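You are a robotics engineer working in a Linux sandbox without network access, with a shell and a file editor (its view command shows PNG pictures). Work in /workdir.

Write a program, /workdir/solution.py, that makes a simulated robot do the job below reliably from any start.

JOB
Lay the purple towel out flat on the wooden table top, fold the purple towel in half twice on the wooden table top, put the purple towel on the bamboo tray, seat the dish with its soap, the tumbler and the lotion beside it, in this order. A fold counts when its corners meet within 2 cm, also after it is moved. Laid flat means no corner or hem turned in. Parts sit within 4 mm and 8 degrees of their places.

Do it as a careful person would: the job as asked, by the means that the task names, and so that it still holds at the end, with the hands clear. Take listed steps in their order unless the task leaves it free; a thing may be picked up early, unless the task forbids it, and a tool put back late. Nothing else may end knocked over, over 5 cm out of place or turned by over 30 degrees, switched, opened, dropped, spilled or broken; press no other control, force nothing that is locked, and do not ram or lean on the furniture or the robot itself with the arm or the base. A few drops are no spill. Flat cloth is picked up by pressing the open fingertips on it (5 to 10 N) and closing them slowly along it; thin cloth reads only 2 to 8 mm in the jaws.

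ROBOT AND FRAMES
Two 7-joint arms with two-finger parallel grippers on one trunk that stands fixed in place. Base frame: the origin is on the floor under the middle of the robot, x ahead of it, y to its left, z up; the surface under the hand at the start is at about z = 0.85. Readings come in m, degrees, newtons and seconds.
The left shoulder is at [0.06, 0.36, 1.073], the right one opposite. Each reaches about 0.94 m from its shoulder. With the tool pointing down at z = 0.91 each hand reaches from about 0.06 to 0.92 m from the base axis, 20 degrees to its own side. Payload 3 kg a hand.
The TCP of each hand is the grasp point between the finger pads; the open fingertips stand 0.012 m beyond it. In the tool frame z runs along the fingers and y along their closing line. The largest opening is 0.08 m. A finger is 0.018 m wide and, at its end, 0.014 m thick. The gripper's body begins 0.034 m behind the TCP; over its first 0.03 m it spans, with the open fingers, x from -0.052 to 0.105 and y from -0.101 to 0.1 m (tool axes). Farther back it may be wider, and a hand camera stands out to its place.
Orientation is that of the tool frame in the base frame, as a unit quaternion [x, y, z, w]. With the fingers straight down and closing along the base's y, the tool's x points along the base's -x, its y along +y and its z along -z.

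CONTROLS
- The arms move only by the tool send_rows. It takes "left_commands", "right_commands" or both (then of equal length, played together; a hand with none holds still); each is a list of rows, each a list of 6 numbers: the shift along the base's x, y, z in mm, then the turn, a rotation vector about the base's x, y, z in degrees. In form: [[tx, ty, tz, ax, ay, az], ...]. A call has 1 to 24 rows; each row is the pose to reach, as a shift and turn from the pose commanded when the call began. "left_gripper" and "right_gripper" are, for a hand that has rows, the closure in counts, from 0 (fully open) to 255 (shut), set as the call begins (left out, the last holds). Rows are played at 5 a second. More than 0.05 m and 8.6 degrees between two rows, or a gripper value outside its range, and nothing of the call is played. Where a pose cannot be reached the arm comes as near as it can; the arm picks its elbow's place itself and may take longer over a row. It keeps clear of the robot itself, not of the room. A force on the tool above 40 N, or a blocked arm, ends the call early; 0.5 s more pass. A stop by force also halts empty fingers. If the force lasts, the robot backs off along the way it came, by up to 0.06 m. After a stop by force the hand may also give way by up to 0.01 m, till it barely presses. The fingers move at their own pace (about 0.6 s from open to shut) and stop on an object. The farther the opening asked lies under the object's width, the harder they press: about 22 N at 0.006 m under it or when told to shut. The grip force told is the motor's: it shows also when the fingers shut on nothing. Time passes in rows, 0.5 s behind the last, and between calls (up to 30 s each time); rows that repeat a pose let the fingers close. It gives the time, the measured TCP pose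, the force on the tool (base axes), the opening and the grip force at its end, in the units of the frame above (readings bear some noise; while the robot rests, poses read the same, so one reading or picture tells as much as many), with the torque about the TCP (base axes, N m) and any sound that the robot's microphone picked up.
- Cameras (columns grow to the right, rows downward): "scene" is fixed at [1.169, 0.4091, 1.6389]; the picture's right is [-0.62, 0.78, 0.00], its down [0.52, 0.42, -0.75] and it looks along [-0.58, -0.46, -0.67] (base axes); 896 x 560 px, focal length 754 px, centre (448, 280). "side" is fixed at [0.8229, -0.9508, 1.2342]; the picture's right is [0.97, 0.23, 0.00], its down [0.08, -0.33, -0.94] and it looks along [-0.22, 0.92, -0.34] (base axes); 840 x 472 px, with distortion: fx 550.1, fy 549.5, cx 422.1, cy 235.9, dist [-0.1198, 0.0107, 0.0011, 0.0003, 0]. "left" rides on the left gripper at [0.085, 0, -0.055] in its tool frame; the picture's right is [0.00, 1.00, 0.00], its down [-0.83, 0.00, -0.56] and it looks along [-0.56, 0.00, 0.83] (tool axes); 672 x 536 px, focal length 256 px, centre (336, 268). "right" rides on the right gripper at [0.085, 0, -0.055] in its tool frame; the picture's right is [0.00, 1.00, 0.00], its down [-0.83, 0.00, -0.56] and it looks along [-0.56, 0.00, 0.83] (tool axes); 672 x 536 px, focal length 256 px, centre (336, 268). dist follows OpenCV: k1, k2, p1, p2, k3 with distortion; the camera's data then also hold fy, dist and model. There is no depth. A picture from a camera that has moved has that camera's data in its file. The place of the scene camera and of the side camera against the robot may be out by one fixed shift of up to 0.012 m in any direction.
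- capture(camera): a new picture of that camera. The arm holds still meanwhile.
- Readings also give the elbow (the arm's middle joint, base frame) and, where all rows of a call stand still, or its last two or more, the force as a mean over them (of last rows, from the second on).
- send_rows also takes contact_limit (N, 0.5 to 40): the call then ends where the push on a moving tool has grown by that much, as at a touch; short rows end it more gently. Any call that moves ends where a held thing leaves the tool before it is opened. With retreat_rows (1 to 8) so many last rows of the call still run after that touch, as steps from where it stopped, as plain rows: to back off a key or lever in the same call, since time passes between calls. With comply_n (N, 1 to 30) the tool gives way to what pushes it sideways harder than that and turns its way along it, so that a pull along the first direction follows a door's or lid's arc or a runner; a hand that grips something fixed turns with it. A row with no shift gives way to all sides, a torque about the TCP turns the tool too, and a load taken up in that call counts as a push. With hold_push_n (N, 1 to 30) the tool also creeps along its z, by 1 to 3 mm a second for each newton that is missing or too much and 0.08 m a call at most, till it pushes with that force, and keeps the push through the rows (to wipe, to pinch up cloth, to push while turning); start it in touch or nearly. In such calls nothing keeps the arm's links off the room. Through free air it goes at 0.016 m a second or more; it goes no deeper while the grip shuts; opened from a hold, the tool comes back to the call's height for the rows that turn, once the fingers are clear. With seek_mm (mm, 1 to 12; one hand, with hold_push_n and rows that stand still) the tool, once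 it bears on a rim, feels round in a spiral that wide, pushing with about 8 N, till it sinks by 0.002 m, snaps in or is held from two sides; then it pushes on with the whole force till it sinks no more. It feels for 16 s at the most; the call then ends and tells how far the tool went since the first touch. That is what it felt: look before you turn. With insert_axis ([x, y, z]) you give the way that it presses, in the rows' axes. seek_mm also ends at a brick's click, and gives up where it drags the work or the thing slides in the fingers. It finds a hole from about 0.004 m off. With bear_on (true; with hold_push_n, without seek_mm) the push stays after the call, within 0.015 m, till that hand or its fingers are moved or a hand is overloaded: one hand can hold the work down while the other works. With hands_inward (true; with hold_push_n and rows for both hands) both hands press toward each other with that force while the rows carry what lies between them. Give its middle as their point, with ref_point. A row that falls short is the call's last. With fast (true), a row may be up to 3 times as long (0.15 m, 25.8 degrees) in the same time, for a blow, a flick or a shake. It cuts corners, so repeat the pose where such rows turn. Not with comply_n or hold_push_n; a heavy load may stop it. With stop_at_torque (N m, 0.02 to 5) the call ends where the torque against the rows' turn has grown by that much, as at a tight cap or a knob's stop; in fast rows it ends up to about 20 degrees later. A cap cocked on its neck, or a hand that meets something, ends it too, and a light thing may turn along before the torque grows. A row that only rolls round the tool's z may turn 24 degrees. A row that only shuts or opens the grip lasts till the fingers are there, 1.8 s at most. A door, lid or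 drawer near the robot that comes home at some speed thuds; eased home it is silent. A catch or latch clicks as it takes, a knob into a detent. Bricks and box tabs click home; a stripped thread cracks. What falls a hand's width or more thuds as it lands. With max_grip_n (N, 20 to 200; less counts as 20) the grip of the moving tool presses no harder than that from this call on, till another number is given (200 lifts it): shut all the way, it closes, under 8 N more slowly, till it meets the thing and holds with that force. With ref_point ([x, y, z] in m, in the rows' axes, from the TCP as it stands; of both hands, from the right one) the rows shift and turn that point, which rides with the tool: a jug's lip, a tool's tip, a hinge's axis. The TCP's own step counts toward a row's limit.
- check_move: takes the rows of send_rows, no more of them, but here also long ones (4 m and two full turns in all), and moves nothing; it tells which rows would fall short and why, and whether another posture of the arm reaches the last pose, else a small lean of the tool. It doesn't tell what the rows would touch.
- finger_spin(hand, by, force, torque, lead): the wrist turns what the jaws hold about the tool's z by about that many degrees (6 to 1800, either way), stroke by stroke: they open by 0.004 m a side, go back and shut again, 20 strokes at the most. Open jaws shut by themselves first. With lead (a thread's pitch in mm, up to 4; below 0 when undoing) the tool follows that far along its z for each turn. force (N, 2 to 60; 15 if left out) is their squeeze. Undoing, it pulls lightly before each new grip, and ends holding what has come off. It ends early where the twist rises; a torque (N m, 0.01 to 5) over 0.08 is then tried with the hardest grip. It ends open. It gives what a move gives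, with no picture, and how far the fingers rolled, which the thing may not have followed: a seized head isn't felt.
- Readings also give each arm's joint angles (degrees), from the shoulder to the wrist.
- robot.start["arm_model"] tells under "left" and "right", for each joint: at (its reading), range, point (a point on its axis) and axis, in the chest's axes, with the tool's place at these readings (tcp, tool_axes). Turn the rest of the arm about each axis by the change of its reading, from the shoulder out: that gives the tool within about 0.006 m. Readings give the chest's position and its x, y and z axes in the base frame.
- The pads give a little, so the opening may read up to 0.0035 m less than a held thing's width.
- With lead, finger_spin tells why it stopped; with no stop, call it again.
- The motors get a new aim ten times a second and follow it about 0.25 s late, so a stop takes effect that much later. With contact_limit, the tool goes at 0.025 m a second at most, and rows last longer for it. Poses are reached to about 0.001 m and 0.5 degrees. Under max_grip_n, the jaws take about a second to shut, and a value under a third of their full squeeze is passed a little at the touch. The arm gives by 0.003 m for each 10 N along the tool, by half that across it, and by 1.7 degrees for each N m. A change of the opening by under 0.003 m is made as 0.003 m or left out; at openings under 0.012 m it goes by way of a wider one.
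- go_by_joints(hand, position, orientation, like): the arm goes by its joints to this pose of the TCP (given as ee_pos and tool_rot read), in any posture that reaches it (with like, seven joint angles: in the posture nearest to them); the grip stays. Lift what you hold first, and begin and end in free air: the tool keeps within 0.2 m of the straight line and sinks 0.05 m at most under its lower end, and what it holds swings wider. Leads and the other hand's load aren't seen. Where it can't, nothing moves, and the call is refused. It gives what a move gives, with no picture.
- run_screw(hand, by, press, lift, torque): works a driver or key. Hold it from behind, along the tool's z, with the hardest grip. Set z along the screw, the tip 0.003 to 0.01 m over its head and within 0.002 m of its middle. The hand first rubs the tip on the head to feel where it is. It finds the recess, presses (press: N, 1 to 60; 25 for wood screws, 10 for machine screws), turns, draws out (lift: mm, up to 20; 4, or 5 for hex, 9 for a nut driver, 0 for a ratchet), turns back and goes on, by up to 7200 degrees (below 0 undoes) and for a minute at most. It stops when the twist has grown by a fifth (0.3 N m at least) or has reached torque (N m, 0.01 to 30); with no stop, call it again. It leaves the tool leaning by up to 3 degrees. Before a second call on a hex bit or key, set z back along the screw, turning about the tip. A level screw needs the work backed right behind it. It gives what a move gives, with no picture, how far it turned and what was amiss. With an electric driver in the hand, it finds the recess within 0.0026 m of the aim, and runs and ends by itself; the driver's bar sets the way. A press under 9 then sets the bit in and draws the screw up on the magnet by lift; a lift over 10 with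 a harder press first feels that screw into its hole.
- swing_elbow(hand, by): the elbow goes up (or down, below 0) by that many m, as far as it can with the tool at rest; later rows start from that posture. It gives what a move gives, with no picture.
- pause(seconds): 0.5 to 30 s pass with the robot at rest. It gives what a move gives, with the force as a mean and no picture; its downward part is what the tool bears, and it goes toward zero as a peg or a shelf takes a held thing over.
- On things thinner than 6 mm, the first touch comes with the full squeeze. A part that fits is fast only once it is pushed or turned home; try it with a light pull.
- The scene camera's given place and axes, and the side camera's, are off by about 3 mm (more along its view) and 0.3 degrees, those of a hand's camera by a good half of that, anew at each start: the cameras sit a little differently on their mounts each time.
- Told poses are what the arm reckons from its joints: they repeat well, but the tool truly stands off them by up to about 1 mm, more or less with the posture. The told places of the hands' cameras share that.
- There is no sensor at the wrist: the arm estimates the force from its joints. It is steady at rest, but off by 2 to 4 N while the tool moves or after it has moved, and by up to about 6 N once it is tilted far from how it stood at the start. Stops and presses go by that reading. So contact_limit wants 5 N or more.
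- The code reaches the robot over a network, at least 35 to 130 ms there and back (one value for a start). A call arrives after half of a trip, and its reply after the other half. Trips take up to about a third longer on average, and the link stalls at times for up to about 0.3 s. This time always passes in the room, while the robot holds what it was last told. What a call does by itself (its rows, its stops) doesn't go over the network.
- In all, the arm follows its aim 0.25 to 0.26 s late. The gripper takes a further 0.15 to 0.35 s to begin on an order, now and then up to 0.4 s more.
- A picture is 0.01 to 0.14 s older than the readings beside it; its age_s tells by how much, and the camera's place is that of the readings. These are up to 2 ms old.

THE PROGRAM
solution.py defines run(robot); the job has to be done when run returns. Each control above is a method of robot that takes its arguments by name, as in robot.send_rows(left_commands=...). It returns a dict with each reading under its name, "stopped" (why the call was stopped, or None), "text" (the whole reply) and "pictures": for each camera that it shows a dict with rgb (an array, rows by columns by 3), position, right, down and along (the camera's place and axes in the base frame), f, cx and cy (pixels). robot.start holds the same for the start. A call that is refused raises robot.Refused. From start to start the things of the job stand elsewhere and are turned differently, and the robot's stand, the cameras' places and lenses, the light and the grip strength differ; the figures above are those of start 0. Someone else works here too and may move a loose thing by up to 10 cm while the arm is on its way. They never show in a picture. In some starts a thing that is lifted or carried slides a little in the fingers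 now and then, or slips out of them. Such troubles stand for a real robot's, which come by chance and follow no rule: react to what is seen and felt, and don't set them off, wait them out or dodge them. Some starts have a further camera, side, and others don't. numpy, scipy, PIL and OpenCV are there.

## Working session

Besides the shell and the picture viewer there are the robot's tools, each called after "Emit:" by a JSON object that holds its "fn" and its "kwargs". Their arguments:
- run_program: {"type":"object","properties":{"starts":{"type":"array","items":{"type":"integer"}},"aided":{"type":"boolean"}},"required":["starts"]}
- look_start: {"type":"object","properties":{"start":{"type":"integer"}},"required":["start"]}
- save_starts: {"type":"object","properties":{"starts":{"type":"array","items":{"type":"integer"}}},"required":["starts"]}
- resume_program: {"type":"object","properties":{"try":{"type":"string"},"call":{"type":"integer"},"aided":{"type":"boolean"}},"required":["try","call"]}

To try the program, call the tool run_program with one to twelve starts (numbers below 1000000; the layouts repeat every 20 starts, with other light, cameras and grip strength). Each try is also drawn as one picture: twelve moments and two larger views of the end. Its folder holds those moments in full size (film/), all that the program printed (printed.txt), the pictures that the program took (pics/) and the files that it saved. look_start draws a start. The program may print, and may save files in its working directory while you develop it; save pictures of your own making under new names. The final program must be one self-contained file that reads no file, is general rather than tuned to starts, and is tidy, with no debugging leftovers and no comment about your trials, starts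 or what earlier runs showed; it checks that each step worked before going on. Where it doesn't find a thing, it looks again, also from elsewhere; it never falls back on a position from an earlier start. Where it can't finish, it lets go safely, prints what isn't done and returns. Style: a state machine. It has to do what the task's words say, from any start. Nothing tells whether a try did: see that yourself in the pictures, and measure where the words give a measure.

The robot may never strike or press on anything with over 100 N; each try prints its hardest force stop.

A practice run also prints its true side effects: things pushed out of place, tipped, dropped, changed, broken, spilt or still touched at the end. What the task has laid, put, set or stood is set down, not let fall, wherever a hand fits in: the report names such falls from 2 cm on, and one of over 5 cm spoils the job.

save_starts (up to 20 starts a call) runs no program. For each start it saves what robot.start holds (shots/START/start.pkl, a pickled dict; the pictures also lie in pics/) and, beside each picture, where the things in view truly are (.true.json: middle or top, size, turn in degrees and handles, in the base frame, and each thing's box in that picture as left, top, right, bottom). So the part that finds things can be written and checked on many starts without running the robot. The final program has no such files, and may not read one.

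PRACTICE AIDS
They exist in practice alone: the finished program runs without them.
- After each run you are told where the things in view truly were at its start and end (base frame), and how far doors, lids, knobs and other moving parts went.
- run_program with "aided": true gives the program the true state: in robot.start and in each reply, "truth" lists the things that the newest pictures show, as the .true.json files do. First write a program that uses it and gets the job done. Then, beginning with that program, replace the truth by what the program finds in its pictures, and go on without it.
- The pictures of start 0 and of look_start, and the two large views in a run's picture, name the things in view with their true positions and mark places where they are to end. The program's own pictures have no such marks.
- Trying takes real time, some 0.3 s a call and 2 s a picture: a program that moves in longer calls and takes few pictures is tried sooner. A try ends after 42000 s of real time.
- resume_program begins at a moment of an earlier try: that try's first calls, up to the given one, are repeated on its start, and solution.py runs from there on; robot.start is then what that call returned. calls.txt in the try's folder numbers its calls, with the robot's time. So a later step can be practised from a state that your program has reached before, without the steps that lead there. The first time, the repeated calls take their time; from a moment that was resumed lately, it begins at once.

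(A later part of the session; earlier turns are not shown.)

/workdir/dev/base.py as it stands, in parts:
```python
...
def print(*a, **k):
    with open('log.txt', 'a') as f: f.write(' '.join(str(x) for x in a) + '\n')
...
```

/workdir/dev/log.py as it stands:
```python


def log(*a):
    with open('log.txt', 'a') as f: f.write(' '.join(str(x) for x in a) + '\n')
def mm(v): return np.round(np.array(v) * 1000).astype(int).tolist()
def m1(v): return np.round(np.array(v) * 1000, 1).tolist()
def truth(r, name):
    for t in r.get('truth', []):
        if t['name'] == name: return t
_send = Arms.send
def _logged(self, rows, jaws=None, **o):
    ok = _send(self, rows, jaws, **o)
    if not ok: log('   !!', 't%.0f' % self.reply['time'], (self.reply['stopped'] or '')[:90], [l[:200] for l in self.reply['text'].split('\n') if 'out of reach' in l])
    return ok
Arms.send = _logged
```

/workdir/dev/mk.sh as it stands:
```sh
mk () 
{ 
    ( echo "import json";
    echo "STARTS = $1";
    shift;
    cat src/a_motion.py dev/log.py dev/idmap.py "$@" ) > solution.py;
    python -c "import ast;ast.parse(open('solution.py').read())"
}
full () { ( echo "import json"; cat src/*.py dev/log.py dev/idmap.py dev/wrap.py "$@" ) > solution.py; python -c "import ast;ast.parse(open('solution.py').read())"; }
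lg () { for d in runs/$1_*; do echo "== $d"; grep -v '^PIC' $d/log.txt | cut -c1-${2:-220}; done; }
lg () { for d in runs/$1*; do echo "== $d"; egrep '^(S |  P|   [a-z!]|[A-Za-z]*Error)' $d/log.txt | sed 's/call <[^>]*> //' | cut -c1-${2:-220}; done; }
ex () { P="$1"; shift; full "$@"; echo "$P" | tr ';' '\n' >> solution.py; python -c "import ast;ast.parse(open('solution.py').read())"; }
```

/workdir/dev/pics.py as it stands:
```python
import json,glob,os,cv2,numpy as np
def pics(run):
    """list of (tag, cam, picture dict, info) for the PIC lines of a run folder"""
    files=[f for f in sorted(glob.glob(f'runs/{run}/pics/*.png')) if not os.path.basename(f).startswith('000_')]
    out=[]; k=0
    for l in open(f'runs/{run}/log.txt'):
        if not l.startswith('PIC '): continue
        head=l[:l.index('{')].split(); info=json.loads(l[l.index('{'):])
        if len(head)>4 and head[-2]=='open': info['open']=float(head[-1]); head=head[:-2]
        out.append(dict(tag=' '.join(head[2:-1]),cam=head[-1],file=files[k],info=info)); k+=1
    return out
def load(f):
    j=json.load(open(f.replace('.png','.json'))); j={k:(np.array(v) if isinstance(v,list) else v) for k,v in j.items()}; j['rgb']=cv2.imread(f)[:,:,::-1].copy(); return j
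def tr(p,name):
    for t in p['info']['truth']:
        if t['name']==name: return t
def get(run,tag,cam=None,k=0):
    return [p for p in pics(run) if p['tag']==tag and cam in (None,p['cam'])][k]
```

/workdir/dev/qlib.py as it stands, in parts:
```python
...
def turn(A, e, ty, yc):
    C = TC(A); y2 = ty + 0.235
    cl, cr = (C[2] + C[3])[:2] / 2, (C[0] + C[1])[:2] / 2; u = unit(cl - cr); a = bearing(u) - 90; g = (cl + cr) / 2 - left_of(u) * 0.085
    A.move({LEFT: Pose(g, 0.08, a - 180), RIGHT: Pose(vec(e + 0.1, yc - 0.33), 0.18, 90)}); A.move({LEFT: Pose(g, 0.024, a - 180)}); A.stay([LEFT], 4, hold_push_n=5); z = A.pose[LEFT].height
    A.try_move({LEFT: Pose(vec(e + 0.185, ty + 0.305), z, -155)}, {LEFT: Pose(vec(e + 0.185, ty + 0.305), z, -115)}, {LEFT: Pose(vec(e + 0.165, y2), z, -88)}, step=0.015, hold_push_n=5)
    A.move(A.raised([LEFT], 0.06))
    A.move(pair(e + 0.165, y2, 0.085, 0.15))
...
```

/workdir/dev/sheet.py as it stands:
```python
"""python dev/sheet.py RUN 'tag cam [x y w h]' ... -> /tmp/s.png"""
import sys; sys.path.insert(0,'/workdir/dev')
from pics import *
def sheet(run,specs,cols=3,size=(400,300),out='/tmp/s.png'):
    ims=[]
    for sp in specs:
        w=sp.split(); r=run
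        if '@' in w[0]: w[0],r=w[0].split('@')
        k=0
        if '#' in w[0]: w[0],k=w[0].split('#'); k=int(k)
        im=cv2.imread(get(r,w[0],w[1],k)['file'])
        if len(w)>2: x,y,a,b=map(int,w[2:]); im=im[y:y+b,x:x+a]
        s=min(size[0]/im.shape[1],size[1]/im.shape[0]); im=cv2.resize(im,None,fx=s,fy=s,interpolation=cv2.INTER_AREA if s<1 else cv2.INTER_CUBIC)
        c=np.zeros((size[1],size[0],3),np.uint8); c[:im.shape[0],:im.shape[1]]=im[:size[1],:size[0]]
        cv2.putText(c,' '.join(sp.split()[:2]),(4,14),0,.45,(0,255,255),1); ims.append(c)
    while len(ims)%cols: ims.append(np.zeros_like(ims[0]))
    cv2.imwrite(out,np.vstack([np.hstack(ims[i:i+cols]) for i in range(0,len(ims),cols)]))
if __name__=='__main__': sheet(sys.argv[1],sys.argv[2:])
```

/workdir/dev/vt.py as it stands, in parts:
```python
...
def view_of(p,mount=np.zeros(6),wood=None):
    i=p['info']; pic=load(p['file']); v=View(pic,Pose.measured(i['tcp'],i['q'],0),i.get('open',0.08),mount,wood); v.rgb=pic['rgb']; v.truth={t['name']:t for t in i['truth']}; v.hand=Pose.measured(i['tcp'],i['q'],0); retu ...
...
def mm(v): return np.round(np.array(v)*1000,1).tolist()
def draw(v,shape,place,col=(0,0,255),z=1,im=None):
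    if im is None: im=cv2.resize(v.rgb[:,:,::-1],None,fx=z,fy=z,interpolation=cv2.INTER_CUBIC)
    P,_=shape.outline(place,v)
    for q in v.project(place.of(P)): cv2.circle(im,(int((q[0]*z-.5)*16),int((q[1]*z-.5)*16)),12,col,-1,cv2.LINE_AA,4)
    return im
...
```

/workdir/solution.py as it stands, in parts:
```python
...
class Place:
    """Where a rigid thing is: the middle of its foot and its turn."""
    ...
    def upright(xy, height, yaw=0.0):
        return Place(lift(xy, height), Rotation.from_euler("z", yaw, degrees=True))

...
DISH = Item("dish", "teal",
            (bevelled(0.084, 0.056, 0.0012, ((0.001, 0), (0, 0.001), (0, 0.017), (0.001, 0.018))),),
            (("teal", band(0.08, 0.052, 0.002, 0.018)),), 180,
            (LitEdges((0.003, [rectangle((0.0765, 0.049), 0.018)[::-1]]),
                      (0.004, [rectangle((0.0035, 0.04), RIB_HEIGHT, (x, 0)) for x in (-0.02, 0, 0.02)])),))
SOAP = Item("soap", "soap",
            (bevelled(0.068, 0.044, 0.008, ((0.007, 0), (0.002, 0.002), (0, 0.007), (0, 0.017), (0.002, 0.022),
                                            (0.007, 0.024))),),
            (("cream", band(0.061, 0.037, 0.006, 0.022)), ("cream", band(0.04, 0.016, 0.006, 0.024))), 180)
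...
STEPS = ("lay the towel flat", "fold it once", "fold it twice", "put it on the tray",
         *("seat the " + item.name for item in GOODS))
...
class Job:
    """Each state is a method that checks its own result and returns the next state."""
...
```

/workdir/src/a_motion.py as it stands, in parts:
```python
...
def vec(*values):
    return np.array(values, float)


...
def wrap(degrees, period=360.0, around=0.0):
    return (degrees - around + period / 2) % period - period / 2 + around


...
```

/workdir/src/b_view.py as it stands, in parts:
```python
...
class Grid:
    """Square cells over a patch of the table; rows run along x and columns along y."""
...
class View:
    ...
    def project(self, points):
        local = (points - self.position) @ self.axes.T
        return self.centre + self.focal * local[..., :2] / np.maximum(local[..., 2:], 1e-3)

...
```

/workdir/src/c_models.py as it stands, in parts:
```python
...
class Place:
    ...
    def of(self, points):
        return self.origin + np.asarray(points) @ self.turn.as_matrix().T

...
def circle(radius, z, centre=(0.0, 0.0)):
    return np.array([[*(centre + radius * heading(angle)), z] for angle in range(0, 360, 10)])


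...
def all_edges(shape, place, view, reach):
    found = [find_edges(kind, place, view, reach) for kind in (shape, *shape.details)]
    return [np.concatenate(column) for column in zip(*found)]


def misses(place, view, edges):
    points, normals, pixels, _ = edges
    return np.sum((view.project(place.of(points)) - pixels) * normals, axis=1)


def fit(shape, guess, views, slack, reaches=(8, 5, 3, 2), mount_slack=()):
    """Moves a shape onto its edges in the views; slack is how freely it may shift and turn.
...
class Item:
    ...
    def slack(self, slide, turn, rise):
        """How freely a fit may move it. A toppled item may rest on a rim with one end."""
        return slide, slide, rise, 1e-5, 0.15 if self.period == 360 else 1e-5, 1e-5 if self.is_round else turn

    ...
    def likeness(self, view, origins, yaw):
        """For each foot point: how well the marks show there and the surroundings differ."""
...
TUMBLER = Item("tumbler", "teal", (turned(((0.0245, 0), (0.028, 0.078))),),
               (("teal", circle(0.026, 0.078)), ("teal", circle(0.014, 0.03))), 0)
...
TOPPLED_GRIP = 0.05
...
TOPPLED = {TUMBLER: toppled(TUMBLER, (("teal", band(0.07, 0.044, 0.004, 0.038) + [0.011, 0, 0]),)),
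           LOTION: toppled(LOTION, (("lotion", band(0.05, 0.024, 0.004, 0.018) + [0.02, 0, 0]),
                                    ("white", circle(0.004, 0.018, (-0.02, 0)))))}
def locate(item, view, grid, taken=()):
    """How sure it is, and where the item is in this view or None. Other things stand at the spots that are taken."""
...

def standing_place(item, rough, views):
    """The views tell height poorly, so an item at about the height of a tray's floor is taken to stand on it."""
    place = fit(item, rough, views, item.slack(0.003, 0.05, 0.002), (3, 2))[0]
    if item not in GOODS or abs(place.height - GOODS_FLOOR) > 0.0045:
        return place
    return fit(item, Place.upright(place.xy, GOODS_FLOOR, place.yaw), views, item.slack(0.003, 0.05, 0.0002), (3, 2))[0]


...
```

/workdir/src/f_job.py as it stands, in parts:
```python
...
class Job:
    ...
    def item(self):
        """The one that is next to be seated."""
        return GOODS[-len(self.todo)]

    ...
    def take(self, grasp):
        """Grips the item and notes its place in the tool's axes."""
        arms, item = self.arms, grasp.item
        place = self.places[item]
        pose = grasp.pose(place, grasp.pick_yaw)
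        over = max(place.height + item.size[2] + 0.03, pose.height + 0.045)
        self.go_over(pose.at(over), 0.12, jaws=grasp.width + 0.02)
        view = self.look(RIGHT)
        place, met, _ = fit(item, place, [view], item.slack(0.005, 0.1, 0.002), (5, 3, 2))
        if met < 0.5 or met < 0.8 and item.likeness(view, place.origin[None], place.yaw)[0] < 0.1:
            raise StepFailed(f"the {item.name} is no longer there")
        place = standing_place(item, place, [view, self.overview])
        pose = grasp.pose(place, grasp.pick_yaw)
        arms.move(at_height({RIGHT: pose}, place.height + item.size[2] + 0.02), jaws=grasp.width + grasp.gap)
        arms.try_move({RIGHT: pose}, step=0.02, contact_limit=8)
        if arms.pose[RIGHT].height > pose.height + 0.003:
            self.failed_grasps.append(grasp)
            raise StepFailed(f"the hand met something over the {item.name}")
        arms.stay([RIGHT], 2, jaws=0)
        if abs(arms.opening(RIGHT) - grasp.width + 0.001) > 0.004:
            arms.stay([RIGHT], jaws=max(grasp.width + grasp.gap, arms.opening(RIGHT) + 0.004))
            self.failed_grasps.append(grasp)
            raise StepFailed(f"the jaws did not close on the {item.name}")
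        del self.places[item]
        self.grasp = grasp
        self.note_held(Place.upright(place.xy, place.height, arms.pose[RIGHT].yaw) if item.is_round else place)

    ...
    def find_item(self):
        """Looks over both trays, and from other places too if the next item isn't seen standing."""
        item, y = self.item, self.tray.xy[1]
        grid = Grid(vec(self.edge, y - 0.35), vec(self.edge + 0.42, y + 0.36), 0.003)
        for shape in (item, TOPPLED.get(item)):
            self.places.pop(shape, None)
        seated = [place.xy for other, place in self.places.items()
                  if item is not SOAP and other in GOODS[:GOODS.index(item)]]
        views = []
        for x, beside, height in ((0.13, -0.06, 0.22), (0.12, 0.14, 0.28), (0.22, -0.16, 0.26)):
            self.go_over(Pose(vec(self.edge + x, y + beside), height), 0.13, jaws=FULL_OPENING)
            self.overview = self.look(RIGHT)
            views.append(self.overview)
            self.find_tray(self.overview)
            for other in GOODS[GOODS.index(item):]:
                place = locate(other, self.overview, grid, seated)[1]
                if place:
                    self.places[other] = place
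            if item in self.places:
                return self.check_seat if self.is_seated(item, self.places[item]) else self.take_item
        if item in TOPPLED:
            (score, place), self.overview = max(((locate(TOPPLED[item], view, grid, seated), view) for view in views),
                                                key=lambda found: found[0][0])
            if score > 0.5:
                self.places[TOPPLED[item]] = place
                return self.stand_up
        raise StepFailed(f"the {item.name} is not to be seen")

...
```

```bash
cd /workdir && cat > dev/t8.py <<'EOF'

def run(robot):
    job = Job(robot); job.edge = .525; job.tray = Place.upright((.815, -.17), 0, 0)
    job.todo = STEPS[6:]
    job.places = {DISH: Place.upright((.747, -.278), .006, 0), SOAP: Place.upright((.746, -.279), .015, 0)}
    Job.TRIES = TRIES
    try: job.run(job.find_item)
    except Exception: log(traceback.format_exc())
EOF
source dev/mk.sh; ex "TRIES=1" dev/t8.py; tail -3 solution.py
```

```text
    try: job.run(job.find_item)
    except Exception: log(traceback.format_exc())
TRIES=1
```

Emit:
{"fn": "resume_program", "kwargs": {"try": "042_start212", "call": 195, "aided": true}}

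```text
start 212: the program ran to its end; ended at 298 s after 25 calls; force stops 0; side effects: none; picture: runs/043_start212/film.png
truly, at the start (base frame, m): purple towel middle [0.683, 0.444, 0.862], its own corners [[0.679, 0.301, 0.853], [0.686, 0.298, 0.871], [0.738, 0.576, 0.878], [0.665, 0.593, 0.853]], 31% lying open; wooden table top top [0.935, -0.1, 0.85], turned -90.0 degrees; bamboo tray top [0.815, -0.116, 0.856], turned -90.0 degrees; ribbed soap dish middle [0.617, -0.063, 0.864], turned -3.0 degrees; guest soap middle [0.611, -0.167, 0.867], turned -58.0 degrees; teal tumbler middle [0.607, -0.249, 0.894], turned -93.0 degrees; guest lotion bottle middle [0.603, -0.315, 0.894], turned -93.0 degrees; guest goods tray middle [0.611, -0.175, 0.854], turned -93.0 degrees; bamboo guest tray middle [0.815, -0.17, 0.863], turned -90.0 degrees
truly, at the end (base frame, m): purple towel middle [0.805, -0.117, 0.868], its own corners [[0.707, -0.187, 0.87], [0.711, -0.179, 0.877], [0.721, -0.179, 0.859], [0.718, -0.184, 0.864]], 27% lying open; wooden table top top [0.935, -0.1, 0.85], turned -90.0 degrees; bamboo tray top [0.815, -0.116, 0.856], turned -90.0 degrees; ribbed soap dish middle [0.747, -0.278, 0.865], turned -90.0 degrees; guest soap middle [0.746, -0.279, 0.877], turned -90.0 degrees; teal tumbler middle [0.532, -0.21, 0.878], turned -115.0 degrees; guest lotion bottle middle [0.603, -0.315, 0.894], turned -93.0 degrees; orange tablet middle [0.859, 0.535, 0.857], turned 90.0 degrees; pink tablet middle [0.88, 0.514, 0.857], turned 90.0 degrees; tablet dish middle [0.88, 0.535, 0.857], turned 90.0 degrees; white tablet middle [0.88, 0.556, 0.857], turned 90.0 degrees; yellow tablet middle [0.901, 0.535, 0.857], turned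 90.0 degrees; bamboo guest tray middle [0.815, -0.17, 0.863], turned -90.0 degrees; foundation brush middle [0.96, 0.357, 0.857], turned 87.0 degrees; guest goods tray middle [0.611, -0.175, 0.854], turned -93.0 degrees; powder brush middle [1.0, 0.357, 0.86], turned 94.0 degrees
truly, parts that move: nail lamp start button slides from 0 (shut) to 3 (open) mm: -0 at the start, -0 to -0 on the way, -0 at the end; tweezers leg turns from 6 (shut) to 0 (open) degrees: -0 at the start, -0 to -0 on the way, -0 at the end; toothbrush button slides from 0 (shut) to 3 (open) mm: -0 at the start, -0 to -0 on the way, -0 at the end; battery tester button slides from 0 (shut) to 3 (open) mm: -0 at the start, -0 to -0 on the way, -0 at the end
```

```bash
cd /workdir && ls runs/043_start212 && grep -v '^PIC' runs/043_start212/log.txt | sed 's/ J \[.*//' | cut -c1-220; grep '^PIC' runs/043_start212/log.txt | cut -c1-110; python - <<'EOF'
import sys; sys.path.insert(0,'dev')
from pics import *
for p in pics('043_start212')[:3]: print(tr(p,'teal tumbler'))
EOF
python dev/sheet.py 043_start212 'find_item#0 right' 'find_item#1 right' 'find_item#2 right' 'stand_up#0 right' 'find_item#3 right' 'find_item#4 right'
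```

```text
calls.txt
film
film.png
log.txt
pics
printed.txt
solution.py
S find_item ok t266-276 dish [-68.0, -108.0, 15.0] y-90 | soap [-69.0, -109.0, 27.0] y-90 | tumbler [-283.0, -40.0, 28.0] y-115 | lotion [-212.0, -145.0, 44.0] y-93
   grasp toppled tumbler h 0.036 p 0 152>130 gap 0.015
   take 73.5 F 0.1
S stand_up FAIL t276-282 dish [-68.0, -108.0, 15.0] y-90 | soap [-69.0, -109.0, 27.0] y-90 | tumbler [-283.0, -40.0, 28.0] y-115 | lotion [-212.0, -145.0, 44.0] y-93
  P stand_up: the toppled tumbler is no longer there
S find_item ok t284-296 dish [-68.0, -108.0, 15.0] y-90 | soap [-69.0, -109.0, 27.0] y-90 | tumbler [-283.0, -40.0, 28.0] y-115 | lotion [-212.0, -145.0, 44.0] y-93
  P Not done: seat the tumbler, seat the lotion
PIC 1 find_item right open 0.0796 {"tcp": [0.6551, -0.2302, 1.0701], "q": [0.0, 1.0, -0.002, 0.001], "mount": 
PIC 2 find_item right open 0.0796 {"tcp": [0.6451, -0.0297, 1.1295], "q": [0.001, 1.0, 0.001, -0.001], "mount"
PIC 3 find_item right open 0.0796 {"tcp": [0.7449, -0.3305, 1.1103], "q": [0.001, 1.0, 0.001, -0.001], "mount"
PIC 4 stand_up right open 0.0735 {"tcp": [0.5212, -0.2014, 0.9402], "q": [0.97, -0.244, -0.002, -0.001], "moun
PIC 5 find_item right open 0.0796 {"tcp": [0.6546, -0.2293, 1.0701], "q": [-0.001, 1.0, -0.002, 0.001], "mount
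PIC 6 find_item right open 0.0796 {"tcp": [0.6454, -0.0296, 1.1295], "q": [0.0, 1.0, 0.001, -0.001], "mount": 
PIC 7 find_item right open 0.0796 {"tcp": [0.745, -0.3298, 1.1098], "q": [0.0, 1.0, 0.001, -0.001], "mount": [
{'name': 'teal tumbler', 'centre': [0.532, -0.21, 0.878], 'size': [0.056, 0.056, 0.078], 'yaw': -115.0, 'tilt': 102, 'foot_top_z': [0.839, 0.917]}
{'name': 'teal tumbler', 'centre': [0.532, -0.21, 0.878], 'size': [0.056, 0.056, 0.078], 'yaw': -115.0, 'tilt': 102, 'foot_top_z': [0.839, 0.917]}
{'name': 'teal tumbler', 'centre': [0.532, -0.21, 0.878], 'size': [0.056, 0.056, 0.078], 'yaw': -115.0, 'tilt': 102, 'foot_top_z': [0.839, 0.917]}
```

View /tmp/s.png

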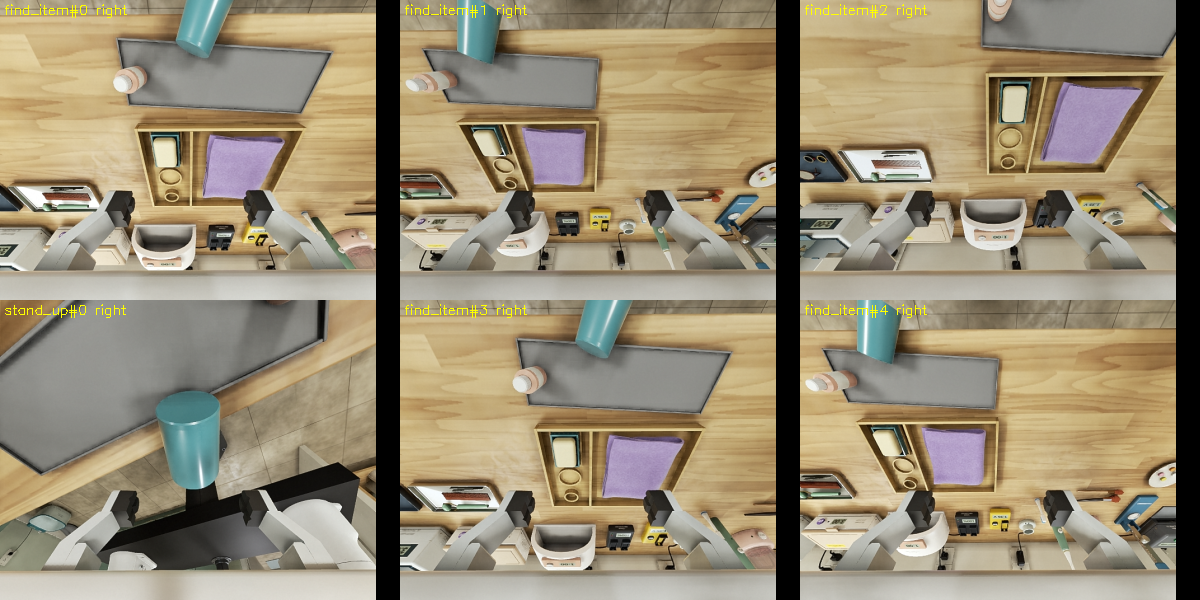

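```bash
cd /workdir && cat > dev/t_top.py <<'EOF'
import sys; sys.path.insert(0,'/workdir/dev')
from vt import *
P=pics('043_start212'); v0=view_of(P[0]); V=[view_of(p,wood=v0.wood) for p in P]
it=TOPPLED[TUMBLER]; edge=.525; y=-.17
grid=Grid(vec(edge,y-.35),vec(edge+.42,y+.36),.003)
def say(p): 
    c=p.of([TOPPLED_GRIP-.039,0,.028]); return '%s yaw %.0f pitch %.0f centre %s'%(mm(p.origin),p.yaw,math.degrees(math.asin(p.turn.apply([1,0,0])[2])),mm(c))
ims=[]
for v in V[:3]:
    s,p=locate(it,v,grid,[vec(.747,-.278)]); print('%.2f'%s,p and say(p))
    if p: ims.append(draw(v,it,p)); last=p if v is V[0] or s>bs else last; bs=s
p,met,_=fit(it,last,[V[3]],it.slack(.005,.1,.002),(5,3,2)); print('close',met,it.likeness(V[3],p.origin[None],p.yaw),say(p)); ims.append(draw(V[3],it,last)); ims.append(draw(V[3],it,p))
for rise in(.002,.01):
  for vs in([V[3]],[V[3],V[0]],[V[3],V[1]]):
    p,met,_=fit(it,last,vs,it.slack(.01,.2,rise),(16,12,8,5,3,2)); print('wide',rise,len(vs),'%.2f'%met,it.likeness(V[3],p.origin[None],p.yaw),say(p))
ims.append(draw(V[3],it,p))
ims=[cv2.resize(i,(420,335)) for i in ims]
while len(ims)%3: ims.append(ims[0]*0)
cv2.imwrite('/tmp/s.png',np.vstack([np.hstack(ims[i:i+3]) for i in range(0,len(ims),3)]))
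EOF
python dev/t_top.py
```

```text
0.45 [518.1, -206.9, 854.8] yaw -19 pitch -8 centre [532.1, -211.6, 881.0]
0.67 [521.4, -201.1, 854.3] yaw -28 pitch 3 centre [529.9, -205.7, 882.8]
0.30 None
close 0.16666666666666666 [0.52937746] [523.3, -203.5, 854.7] yaw -28 pitch 4 centre [531.4, -207.7, 883.4]
wide 0.002 1 0.81 [0.81505466] [526.8, -208.6, 848.3] yaw -22 pitch 12 centre [531.8, -210.2, 877.9]
wide 0.002 2 0.83 [0.8030305] [526.4, -208.4, 848.0] yaw -22 pitch 11 centre [531.7, -210.2, 877.5]
wide 0.002 2 0.78 [0.778671] [526.5, -208.2, 849.0] yaw -23 pitch 10 centre [532.1, -210.2, 878.5]
wide 0.01 1 0.81 [0.8113072] [526.5, -208.5, 847.9] yaw -22 pitch 11 centre [531.7, -210.2, 877.5]
wide 0.01 2 0.81 [0.8030478] [526.2, -208.4, 847.6] yaw -22 pitch 10 centre [531.6, -210.2, 877.2]
wide 0.01 2 0.78 [0.78213495] [526.5, -208.2, 848.8] yaw -23 pitch 10 centre [532.0, -210.2, 878.3]
```

View /tmp/s.png

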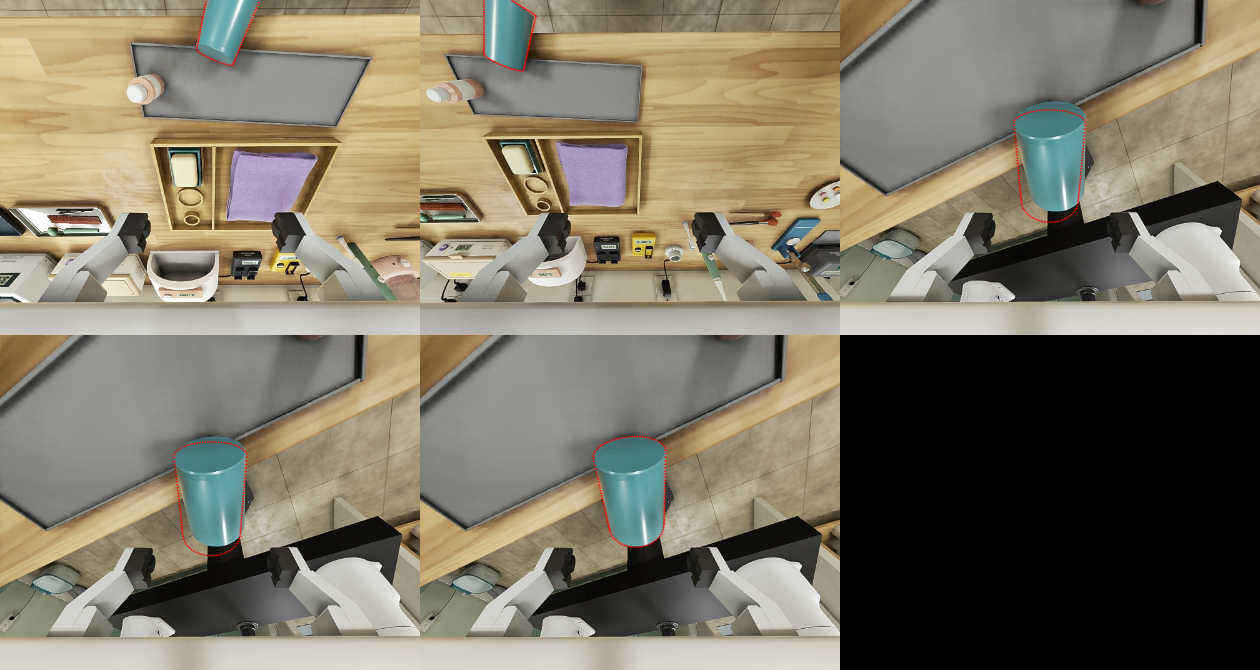

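```bash
cd /workdir && cat > dev/edit.py <<'EOF'
def edit(p,*pairs):
    s=open(p).read()
    for a,b in pairs:
        assert s.count(a)==1,(a,s.count(a)); s=s.replace(a,b)
    open(p,'w').write(s)
EOF
python - <<'EOF'
import sys; sys.path.insert(0,'dev')
from edit import edit
edit('src/c_models.py',
('''def standing_place(item, rough, views):''','''def follow(item, rough, view):
    """The item's place in a close view; None if it is not about where it was."""
    for slide, reaches in ((0.005, (5, 3, 2)), (0.01, (16, 12, 8, 5, 3, 2))):
        place, met, _ = fit(item, rough, [view], item.slack(slide, 20 * slide, 0.002), reaches)
        if met > 0.8 or met > 0.5 and item.likeness(view, place.origin[None], place.yaw)[0] > 0.1:
            return place
    return None


def standing_place(item, rough, views):'''))
edit('src/f_job.py',
('''        place, met, _ = fit(item, place, [view], item.slack(0.005, 0.1, 0.002), (5, 3, 2))
        if met < 0.5 or met < 0.8 and item.likeness(view, place.origin[None], place.yaw)[0] < 0.1:
''','''        place = follow(item, place, view)
        if not place:
'''),
("Grid(vec(self.edge, y - 0.35), vec(self.edge + 0.42, y + 0.36), 0.003)","Grid(vec(self.edge - 0.04, y - 0.35), vec(self.edge + 0.42, y + 0.36), 0.003)"),
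("((0.13, -0.06, 0.22), (0.12, 0.14, 0.28), (0.22, -0.16, 0.26))","((0.13, -0.06, 0.22), (0.09, -0.16, 0.28), (0.09, 0.14, 0.28), (0.22, 0.0, 0.26))"))
EOF
source dev/mk.sh; ex "TRIES=6" dev/t8.py
```

```text
(no output)
```

Emit:
{"fn": "resume_program", "kwargs": {"try": "042_start212", "call": 195, "aided": true}}

```text
start 212: the program ran to its end; ended at 542 s after 214 calls; force stops 0; side effects: none; picture: runs/044_start212/film.png
truly, at the start (base frame, m): purple towel middle [0.683, 0.444, 0.862], its own corners [[0.679, 0.301, 0.853], [0.686, 0.298, 0.871], [0.738, 0.576, 0.878], [0.665, 0.593, 0.853]], 31% lying open; wooden table top top [0.935, -0.1, 0.85], turned -90.0 degrees; bamboo tray top [0.815, -0.116, 0.856], turned -90.0 degrees; ribbed soap dish middle [0.617, -0.063, 0.864], turned -3.0 degrees; guest soap middle [0.611, -0.167, 0.867], turned -58.0 degrees; teal tumbler middle [0.607, -0.249, 0.894], turned -93.0 degrees; guest lotion bottle middle [0.603, -0.315, 0.894], turned -93.0 degrees; guest goods tray middle [0.611, -0.175, 0.854], turned -93.0 degrees; bamboo guest tray middle [0.815, -0.17, 0.863], turned -90.0 degrees
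truly, at the end (base frame, m):
```

```bash
cd /workdir; d=$(ls -d runs/*_start212 | tail -1); echo $d; grep -v '^PIC' $d/log.txt | sed 's/ J \[.*//; s/dish.*tumbler \[/tumbler [/' | cut -c1-200
```

```text
runs/044_start212
S find_item ok t266-278 tumbler [-283.0, -40.0, 28.0] y-115 | lotion [-212.0, -145.0, 44.0] y-93
   grasp toppled tumbler h 0.036 p 0 155>130 gap 0.015
   take 51.9 F 30.7
   !! t298 stopped in row 5 (right hand): the force on the tool changed by as much as was asked; the  []
   lower [0.4, 1.0, -1.1] True
S stand_up ok t278-301 tumbler [-283.0, -40.0, 28.0] y-115 | lotion [-212.0, -145.0, 44.0] y-93
S find_item ok t301-313 tumbler [-167.0, 259.0, 26.0] y40 | lotion [-212.0, -145.0, 44.0] y-93
   grasp toppled tumbler h 0.036 p 0 134>130 gap 0.015
   take 73.7 F 0.0
S stand_up FAIL t313-318 tumbler [-167.0, 259.0, 26.0] y40 | lotion [-212.0, -145.0, 44.0] y-93
  P stand_up: the toppled tumbler is no longer there
S find_item ok t321-336 tumbler [-167.0, 259.0, 26.0] y40 | lotion [-212.0, -145.0, 44.0] y-93
   grasp toppled tumbler h 0.036 p 0 134>130 gap 0.015
   take 50.8 F 30.5
   !! t350 stopped in row 9 (right hand): the held thing left the tool; the commanded pose is now the []
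S stand_up FAIL t336-350 tumbler [-167.0, 259.0, 26.0] y40 | lotion [-212.0, -145.0, 44.0] y-93
  P stand_up: stopped in row 9 (right hand): the held thing left the tool; the commanded pose is now the measured one
S find_item ok t353-366 tumbler [-171.0, 248.0, 26.0] y-17 | lotion [-212.0, -145.0, 44.0] y-93
   grasp toppled tumbler h 0.036 p 0 67>130 gap 0.015
   take 51.7 F 31.1
   !! t380 stopped in row 5 (right hand): the force on the tool changed by as much as was asked; the  []
   lower [0.7, -0.7, -0.8] True
S stand_up ok t366-383 tumbler [-171.0, 248.0, 26.0] y-17 | lotion [-212.0, -145.0, 44.0] y-93
S find_item ok t383-398 tumbler [-165.0, 255.0, 26.0] y39 | lotion [-212.0, -145.0, 44.0] y-93
   grasp toppled tumbler h 0.036 p 0 138>130 gap 0.015
   take 50.4 F 29.7
   !! t417 stopped in row 5 (right hand): the force on the tool changed by as much as was asked; the  []
   lower [-0.3, 0.5, 5.3] False
S stand_up ok t398-420 tumbler [-165.0, 255.0, 26.0] y39 | lotion [-212.0, -145.0, 44.0] y-93
S find_item ok t420-431 tumbler [-173.0, 260.0, 26.0] y-137 | lotion [-212.0, -145.0, 44.0] y-93
   take 49.8 F 31.1
   !! t448 stopped in row 4 (right hand): the force on the tool changed by as much as was asked; the  []
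   lower [0.8, -0.3, -0.2] True
S stand_up ok t431-452 tumbler [-173.0, 260.0, 26.0] y-137 | lotion [-212.0, -145.0, 44.0] y-93
S find_item FAIL t452-467 tumbler [-173.0, 260.0, 26.0] y-137 | lotion [-212.0, -145.0, 44.0] y-93
  P find_item: the tumbler is not to be seen
S find_item FAIL t470-483 tumbler [-173.0, 260.0, 26.0] y-137 | lotion [-212.0, -145.0, 44.0] y-93
  P find_item: the tumbler is not to be seen
S find_item FAIL t486-496 tumbler [-173.0, 260.0, 26.0] y-137 | lotion [-212.0, -145.0, 44.0] y-93
  P find_item: the tumbler is not to be seen
S find_item FAIL t498-509 tumbler [-173.0, 260.0, 26.0] y-137 | lotion [-212.0, -145.0, 44.0] y-93
  P find_item: the tumbler is not to be seen
S find_item FAIL t512-524 tumbler [-173.0, 260.0, 26.0] y-137 | lotion [-212.0, -145.0, 44.0] y-93
  P find_item: the tumbler is not to be seen
S find_item FAIL t526-538 tumbler [-173.0, 260.0, 26.0] y-137 | lotion [-212.0, -145.0, 44.0] y-93
  P find_item: the tumbler is not to be seen
  P Not done: seat the tumbler, seat the lotion
```

```bash
cd /workdir && python - <<'EOF'
import sys; sys.path.insert(0,'dev')
from pics import *
P=pics('044_start212')
for i,p in enumerate(P[:30]):
    t=tr(p,'teal tumbler'); print(i,p['tag'],np.round(p['info']['tcp'],3).tolist(),t and (t['centre'],t['yaw'],t.get('tilt')))
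EOF
python dev/sheet.py 044_start212 'find_item#4 right' 'find_item#6 right' 'stand_up#1 right' 'stand_up#2 right' 'stand_up#4 right' 'stand_up#5 right'
```

```text
0 find_item [0.656, -0.23, 1.07] ([0.532, -0.21, 0.878], -115.0, 102)
1 find_item [0.615, -0.33, 1.13] ([0.532, -0.21, 0.878], -115.0, 102)
2 find_item [0.614, -0.03, 1.13] ([0.532, -0.21, 0.878], -115.0, 102)
3 find_item [0.746, -0.17, 1.11] ([0.532, -0.21, 0.878], -115.0, 102)
4 stand_up [0.524, -0.204, 0.94] ([0.532, -0.21, 0.878], -115.0, 102)
5 find_item [0.655, -0.229, 1.071] ([0.648, 0.089, 0.876], 40.0, 87)
6 find_item [0.615, -0.329, 1.13] ([0.648, 0.089, 0.876], 40.0, 87)
7 find_item [0.615, -0.03, 1.129] ([0.648, 0.089, 0.876], 40.0, 87)
8 find_item [0.745, -0.169, 1.11] ([0.648, 0.089, 0.876], 40.0, 87)
9 stand_up [0.64, 0.085, 0.942] ([0.648, 0.089, 0.876], 40.0, 87)
10 find_item [0.655, -0.229, 1.07] ([0.648, 0.089, 0.876], 40.0, 87)
11 find_item [0.616, -0.328, 1.13] ([0.648, 0.089, 0.876], 40.0, 87)
12 find_item [0.615, -0.028, 1.13] ([0.648, 0.089, 0.876], 40.0, 87)
13 find_item [0.744, -0.171, 1.111] ([0.648, 0.089, 0.876], 40.0, 87)
14 stand_up [0.64, 0.085, 0.941] ([0.648, 0.089, 0.876], 40.0, 87)
15 find_item [0.654, -0.23, 1.07] ([0.644, 0.078, 0.876], -17.0, 87)
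16 find_item [0.615, -0.329, 1.13] ([0.644, 0.078, 0.876], -17.0, 87)
17 find_item [0.615, -0.03, 1.13] ([0.644, 0.078, 0.876], -17.0, 87)
18 find_item [0.745, -0.168, 1.111] ([0.644, 0.078, 0.876], -17.0, 87)
19 stand_up [0.635, 0.061, 0.94] ([0.644, 0.078, 0.876], -17.0, 87)
20 find_item [0.655, -0.229, 1.07] ([0.65, 0.085, 0.876], 39.0, 87)
21 find_item [0.616, -0.329, 1.129] ([0.65, 0.085, 0.876], 39.0, 87)
22 find_item [0.614, -0.032, 1.13] ([0.65, 0.085, 0.876], 39.0, 87)
23 find_item [0.745, -0.17, 1.11] ([0.65, 0.085, 0.876], 39.0, 87)
24 stand_up [0.637, 0.091, 0.941] ([0.65, 0.085, 0.876], 39.0, 87)
25 find_item [0.656, -0.229, 1.071] ([0.642, 0.09, 0.876], -137.0, 87)
26 find_item [0.615, -0.329, 1.13] ([0.642, 0.09, 0.876], -137.0, 87)
27 find_item [0.615, -0.029, 1.13] ([0.642, 0.09, 0.876], -137.0, 87)
28 find_item [0.745, -0.169, 1.11] ([0.642, 0.09, 0.876], -137.0, 87)
29 stand_up [0.647, 0.075, 0.941] ([0.642, 0.09, 0.876], -137.0, 87)
```

View /tmp/s.png

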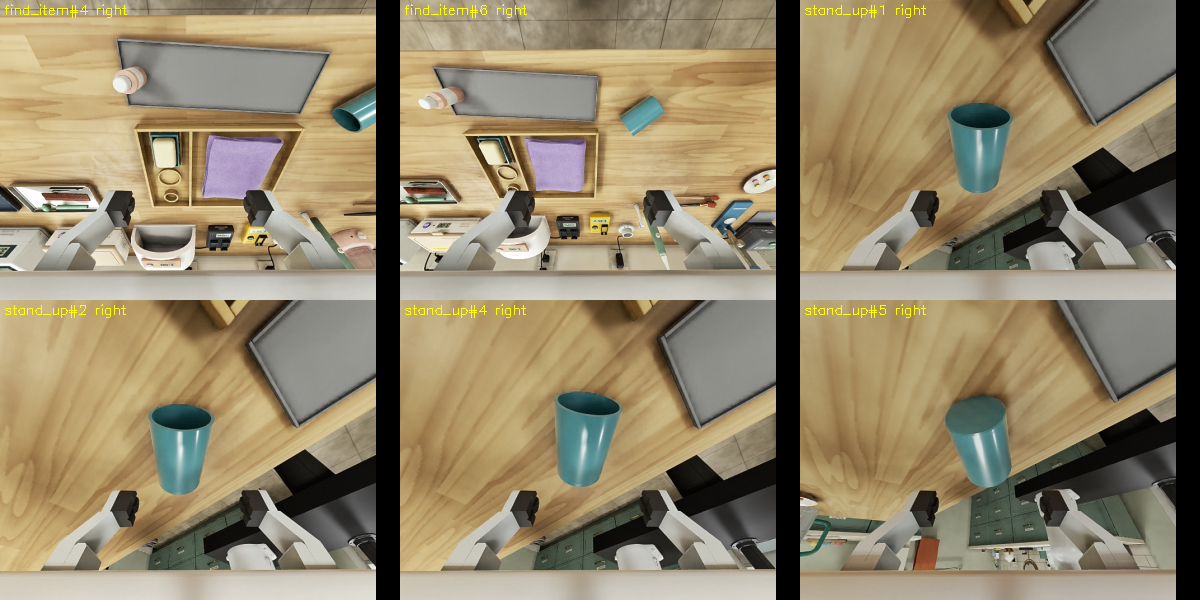

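```bash
cd /workdir && cat > dev/t_top.py <<'EOF'
import sys; sys.path.insert(0,'/workdir/dev')
from vt import *
P=pics('044_start212'); v0=view_of(P[0]); V=[view_of(p,wood=v0.wood) for p in P[:34]]
it=TOPPLED[TUMBLER]; edge=.525; y=-.17
grid=Grid(vec(edge-.04,y-.35),vec(edge+.42,y+.36),.003)
def say(p,t): 
    c=p.of([TOPPLED_GRIP-.039,0,.028]); return 'yaw err %4.0f pitch %3.0f centre err %s'%(wrap(p.yaw-t['yaw']-90),math.degrees(math.asin(p.turn.apply([1,0,0])[2])),mm(c-t['centre']))
def flipped(p):
    mid=vec(TOPPLED_GRIP-.039,0,0); return Place(p.of(2*mid),p.turn*Rotation.from_euler('z',180,degrees=True))
for g in range(0,30,5):
    vs=V[g:g+4]; t=tr(P[g],'teal tumbler')
    found=[locate(it,v,grid,[vec(.747,-.278)]) for v in vs]
    print('group',g,['%.2f'%s+(' %.0f'%wrap(p.yaw-t['yaw']-90) if p else '') for s,p in found])
    s,p=max(found,key=lambda f:f[0])
    for use in (vs,vs+[V[g+4]]):
      for q in(p,flipped(p)):
        q,met,_=fit(it,q,use,it.slack(.01,.2,.004),(12,8,5,3,2))
        ms=np.concatenate([(lambda e:np.minimum(abs(misses(q,v,e)),2)[e[3]>.2])(all_edges(it,q,v,2)) for v in use])
        print('    ',len(use),'met %.2f'%met,'miss %.2f'%ms.mean(),say(q,t))
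EOF
python dev/t_top.py
```

```text
group 0 ['0.31 94', '0.68 3', '0.70 -0', '0.30']
     4 met 0.77 miss 0.52 yaw err    3 pitch   9 centre err [-0.4, -0.4, 0.3]
     4 met 0.47 miss 0.71 yaw err -177 pitch  -7 centre err [-1.1, -0.4, -2.5]
     5 met 0.77 miss 0.54 yaw err    3 pitch  10 centre err [-0.2, -0.2, -0.1]
     5 met 0.43 miss 0.73 yaw err -176 pitch  -5 centre err [-2.1, 1.1, -0.0]
group 5 ['0.30', '0.30', '0.43 -176', '0.46 -1']
     4 met 0.33 miss 0.66 yaw err    2 pitch   5 centre err [14.8, -15.2, -0.5]
     4 met 0.41 miss 0.54 yaw err  178 pitch  -6 centre err [9.3, -10.1, 2.8]
     5 met 0.32 miss 0.77 yaw err   -0 pitch  -0 centre err [13.4, -15.9, 0.7]
     5 met 0.38 miss 0.53 yaw err  174 pitch   1 centre err [7.0, -6.8, 2.2]
group 10 ['0.30', '0.30', '0.47 -174', '0.49 2']
     4 met 0.36 miss 0.62 yaw err    4 pitch   8 centre err [14.5, -14.6, -0.7]
     4 met 0.54 miss 0.47 yaw err  179 pitch  -8 centre err [3.2, -4.0, 5.4]
     5 met 0.33 miss 0.80 yaw err   -1 pitch   1 centre err [11.5, -13.4, 0.8]
     5 met 0.42 miss 0.54 yaw err  175 pitch  -1 centre err [6.3, -6.0, 2.6]
group 15 ['0.30', '0.30', '0.56 -6', '0.53 -174']
     4 met 0.70 miss 0.52 yaw err   -0 pitch  -6 centre err [-0.6, 1.9, -3.5]
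     4 met 0.56 miss 0.64 yaw err -174 pitch  -3 centre err [-3.9, -1.7, -0.7]
     5 met 0.71 miss 0.57 yaw err    1 pitch  -4 centre err [-1.3, 1.4, -2.2]
     5 met 0.53 miss 0.65 yaw err -176 pitch   2 centre err [-2.6, -0.0, -3.9]
group 20 ['0.30', '0.30', '0.54 -171', '0.50 174']
     4 met 0.54 miss 0.65 yaw err  178 pitch  -0 centre err [1.0, 1.8, 0.7]
     4 met 0.64 miss 0.63 yaw err    2 pitch  -1 centre err [-1.3, 1.7, -1.3]
     5 met 0.51 miss 0.64 yaw err -179 pitch  10 centre err [-1.1, 0.9, -2.3]
     5 met 0.74 miss 0.61 yaw err    1 pitch  -2 centre err [-1.0, 1.4, -1.6]
group 25 ['0.30', '0.30', '0.54 173', '0.34 175']
     4 met 0.57 miss 0.56 yaw err -180 pitch   7 centre err [-2.4, 1.4, -1.2]
     4 met 0.70 miss 0.70 yaw err    2 pitch  -6 centre err [0.4, 3.3, -2.4]
     5 met 0.57 miss 0.58 yaw err  180 pitch   8 centre err [-3.2, 0.2, 0.3]
     5 met 0.68 miss 0.74 yaw err    2 pitch  -4 centre err [-0.8, 1.0, -1.4]
```

```bash
cd /workdir && cat > dev/t_top2.py <<'EOF'
import sys; sys.path.insert(0,'/workdir/dev')
from vt import *
P=pics('044_start212'); v0=view_of(P[0]); it=TOPPLED[TUMBLER]
ims=[]
for k in (5,7,8,9):
    v=view_of(P[k],wood=v0.wood); t=tr(P[k],'teal tumbler')
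    turn=Rotation.from_euler('ZY',[t['yaw']+90,90-t['tilt']],degrees=True); p=Place(np.array(t['centre'])-turn.apply([TOPPLED_GRIP-.039,0,.028]),turn)
    c=v.project(np.array(t['centre'])); R=95; x,y=int(np.clip(c[0]-R,0,672-2*R)),int(np.clip(c[1]-R,0,536-2*R))
    im=draw(v,it,p,z=2); e=all_edges(it,p,v,8)
    for q,w in zip(e[2],e[3]): cv2.circle(im,(int(q[0]*2),int(q[1]*2)),1,(0,255,255) if w>.2 else (255,0,0),-1)
    m=cv2.resize((v.looks['teal']*255).astype(np.uint8),None,fx=2,fy=2)[...,None].repeat(3,2)
    ims.append(np.vstack([cv2.resize(a[2*y:2*y+4*R,2*x:2*x+4*R],(310,310)) for a in(im,m)]))
cv2.imwrite('/tmp/s.png',np.hstack(ims))
EOF
python dev/t_top2.py
```

```text
(no output)
```

View /tmp/s.png

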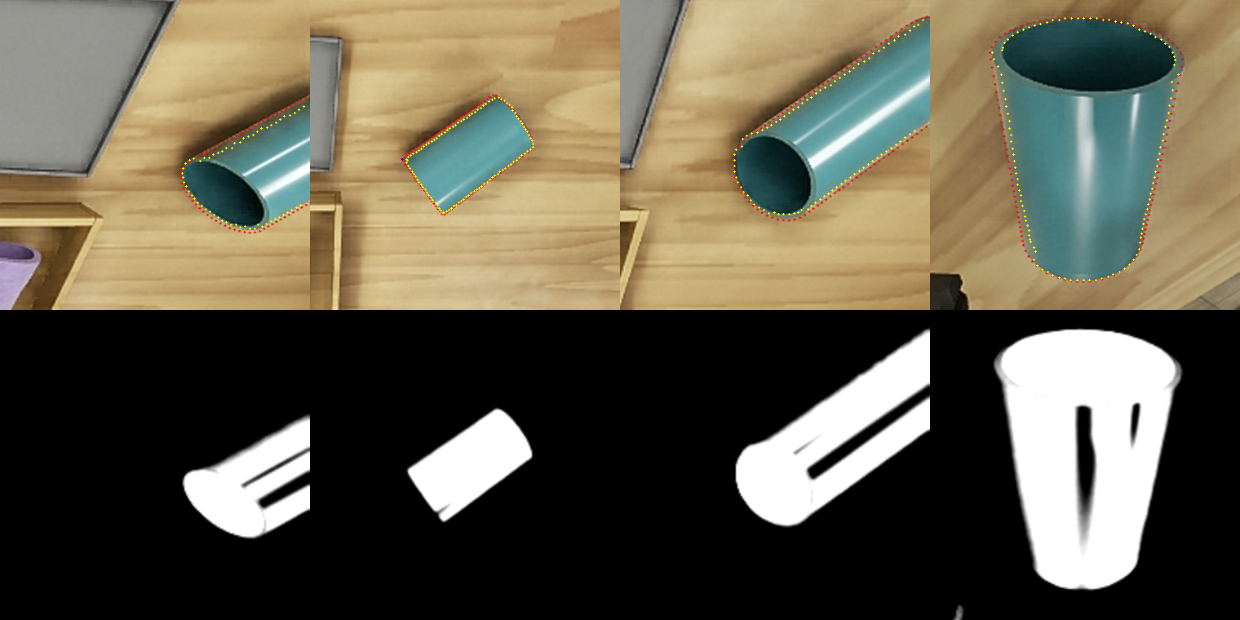

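```bash
cd /workdir && ls runs/044_start212/film | tr '\n' ' '; grep -n . runs/044_start212/calls.txt | awk '$2>440 && $2<456' | cut -d: -f2- | tr '\n' ';'; python dev/sheet.py 044_start212 'stand_up#5 right' 'find_item#24 right' 'find_item#26 right'
```

```text
00_265s.png 01_283s.png 02_317s.png 03_335s.png 04_353s.png 05_372s.png 06_416s.png 07_439s.png 08_463s.png 09_488s.png 10_542s.png 11_542s.png 318 440.6 s send_rows;319 442.5 s send_rows;320 446.0 s send_rows;321 447.6 s send_rows;322 448.9 s send_rows;323 451.9 s send_rows;324 455.8 s send_rows;
```

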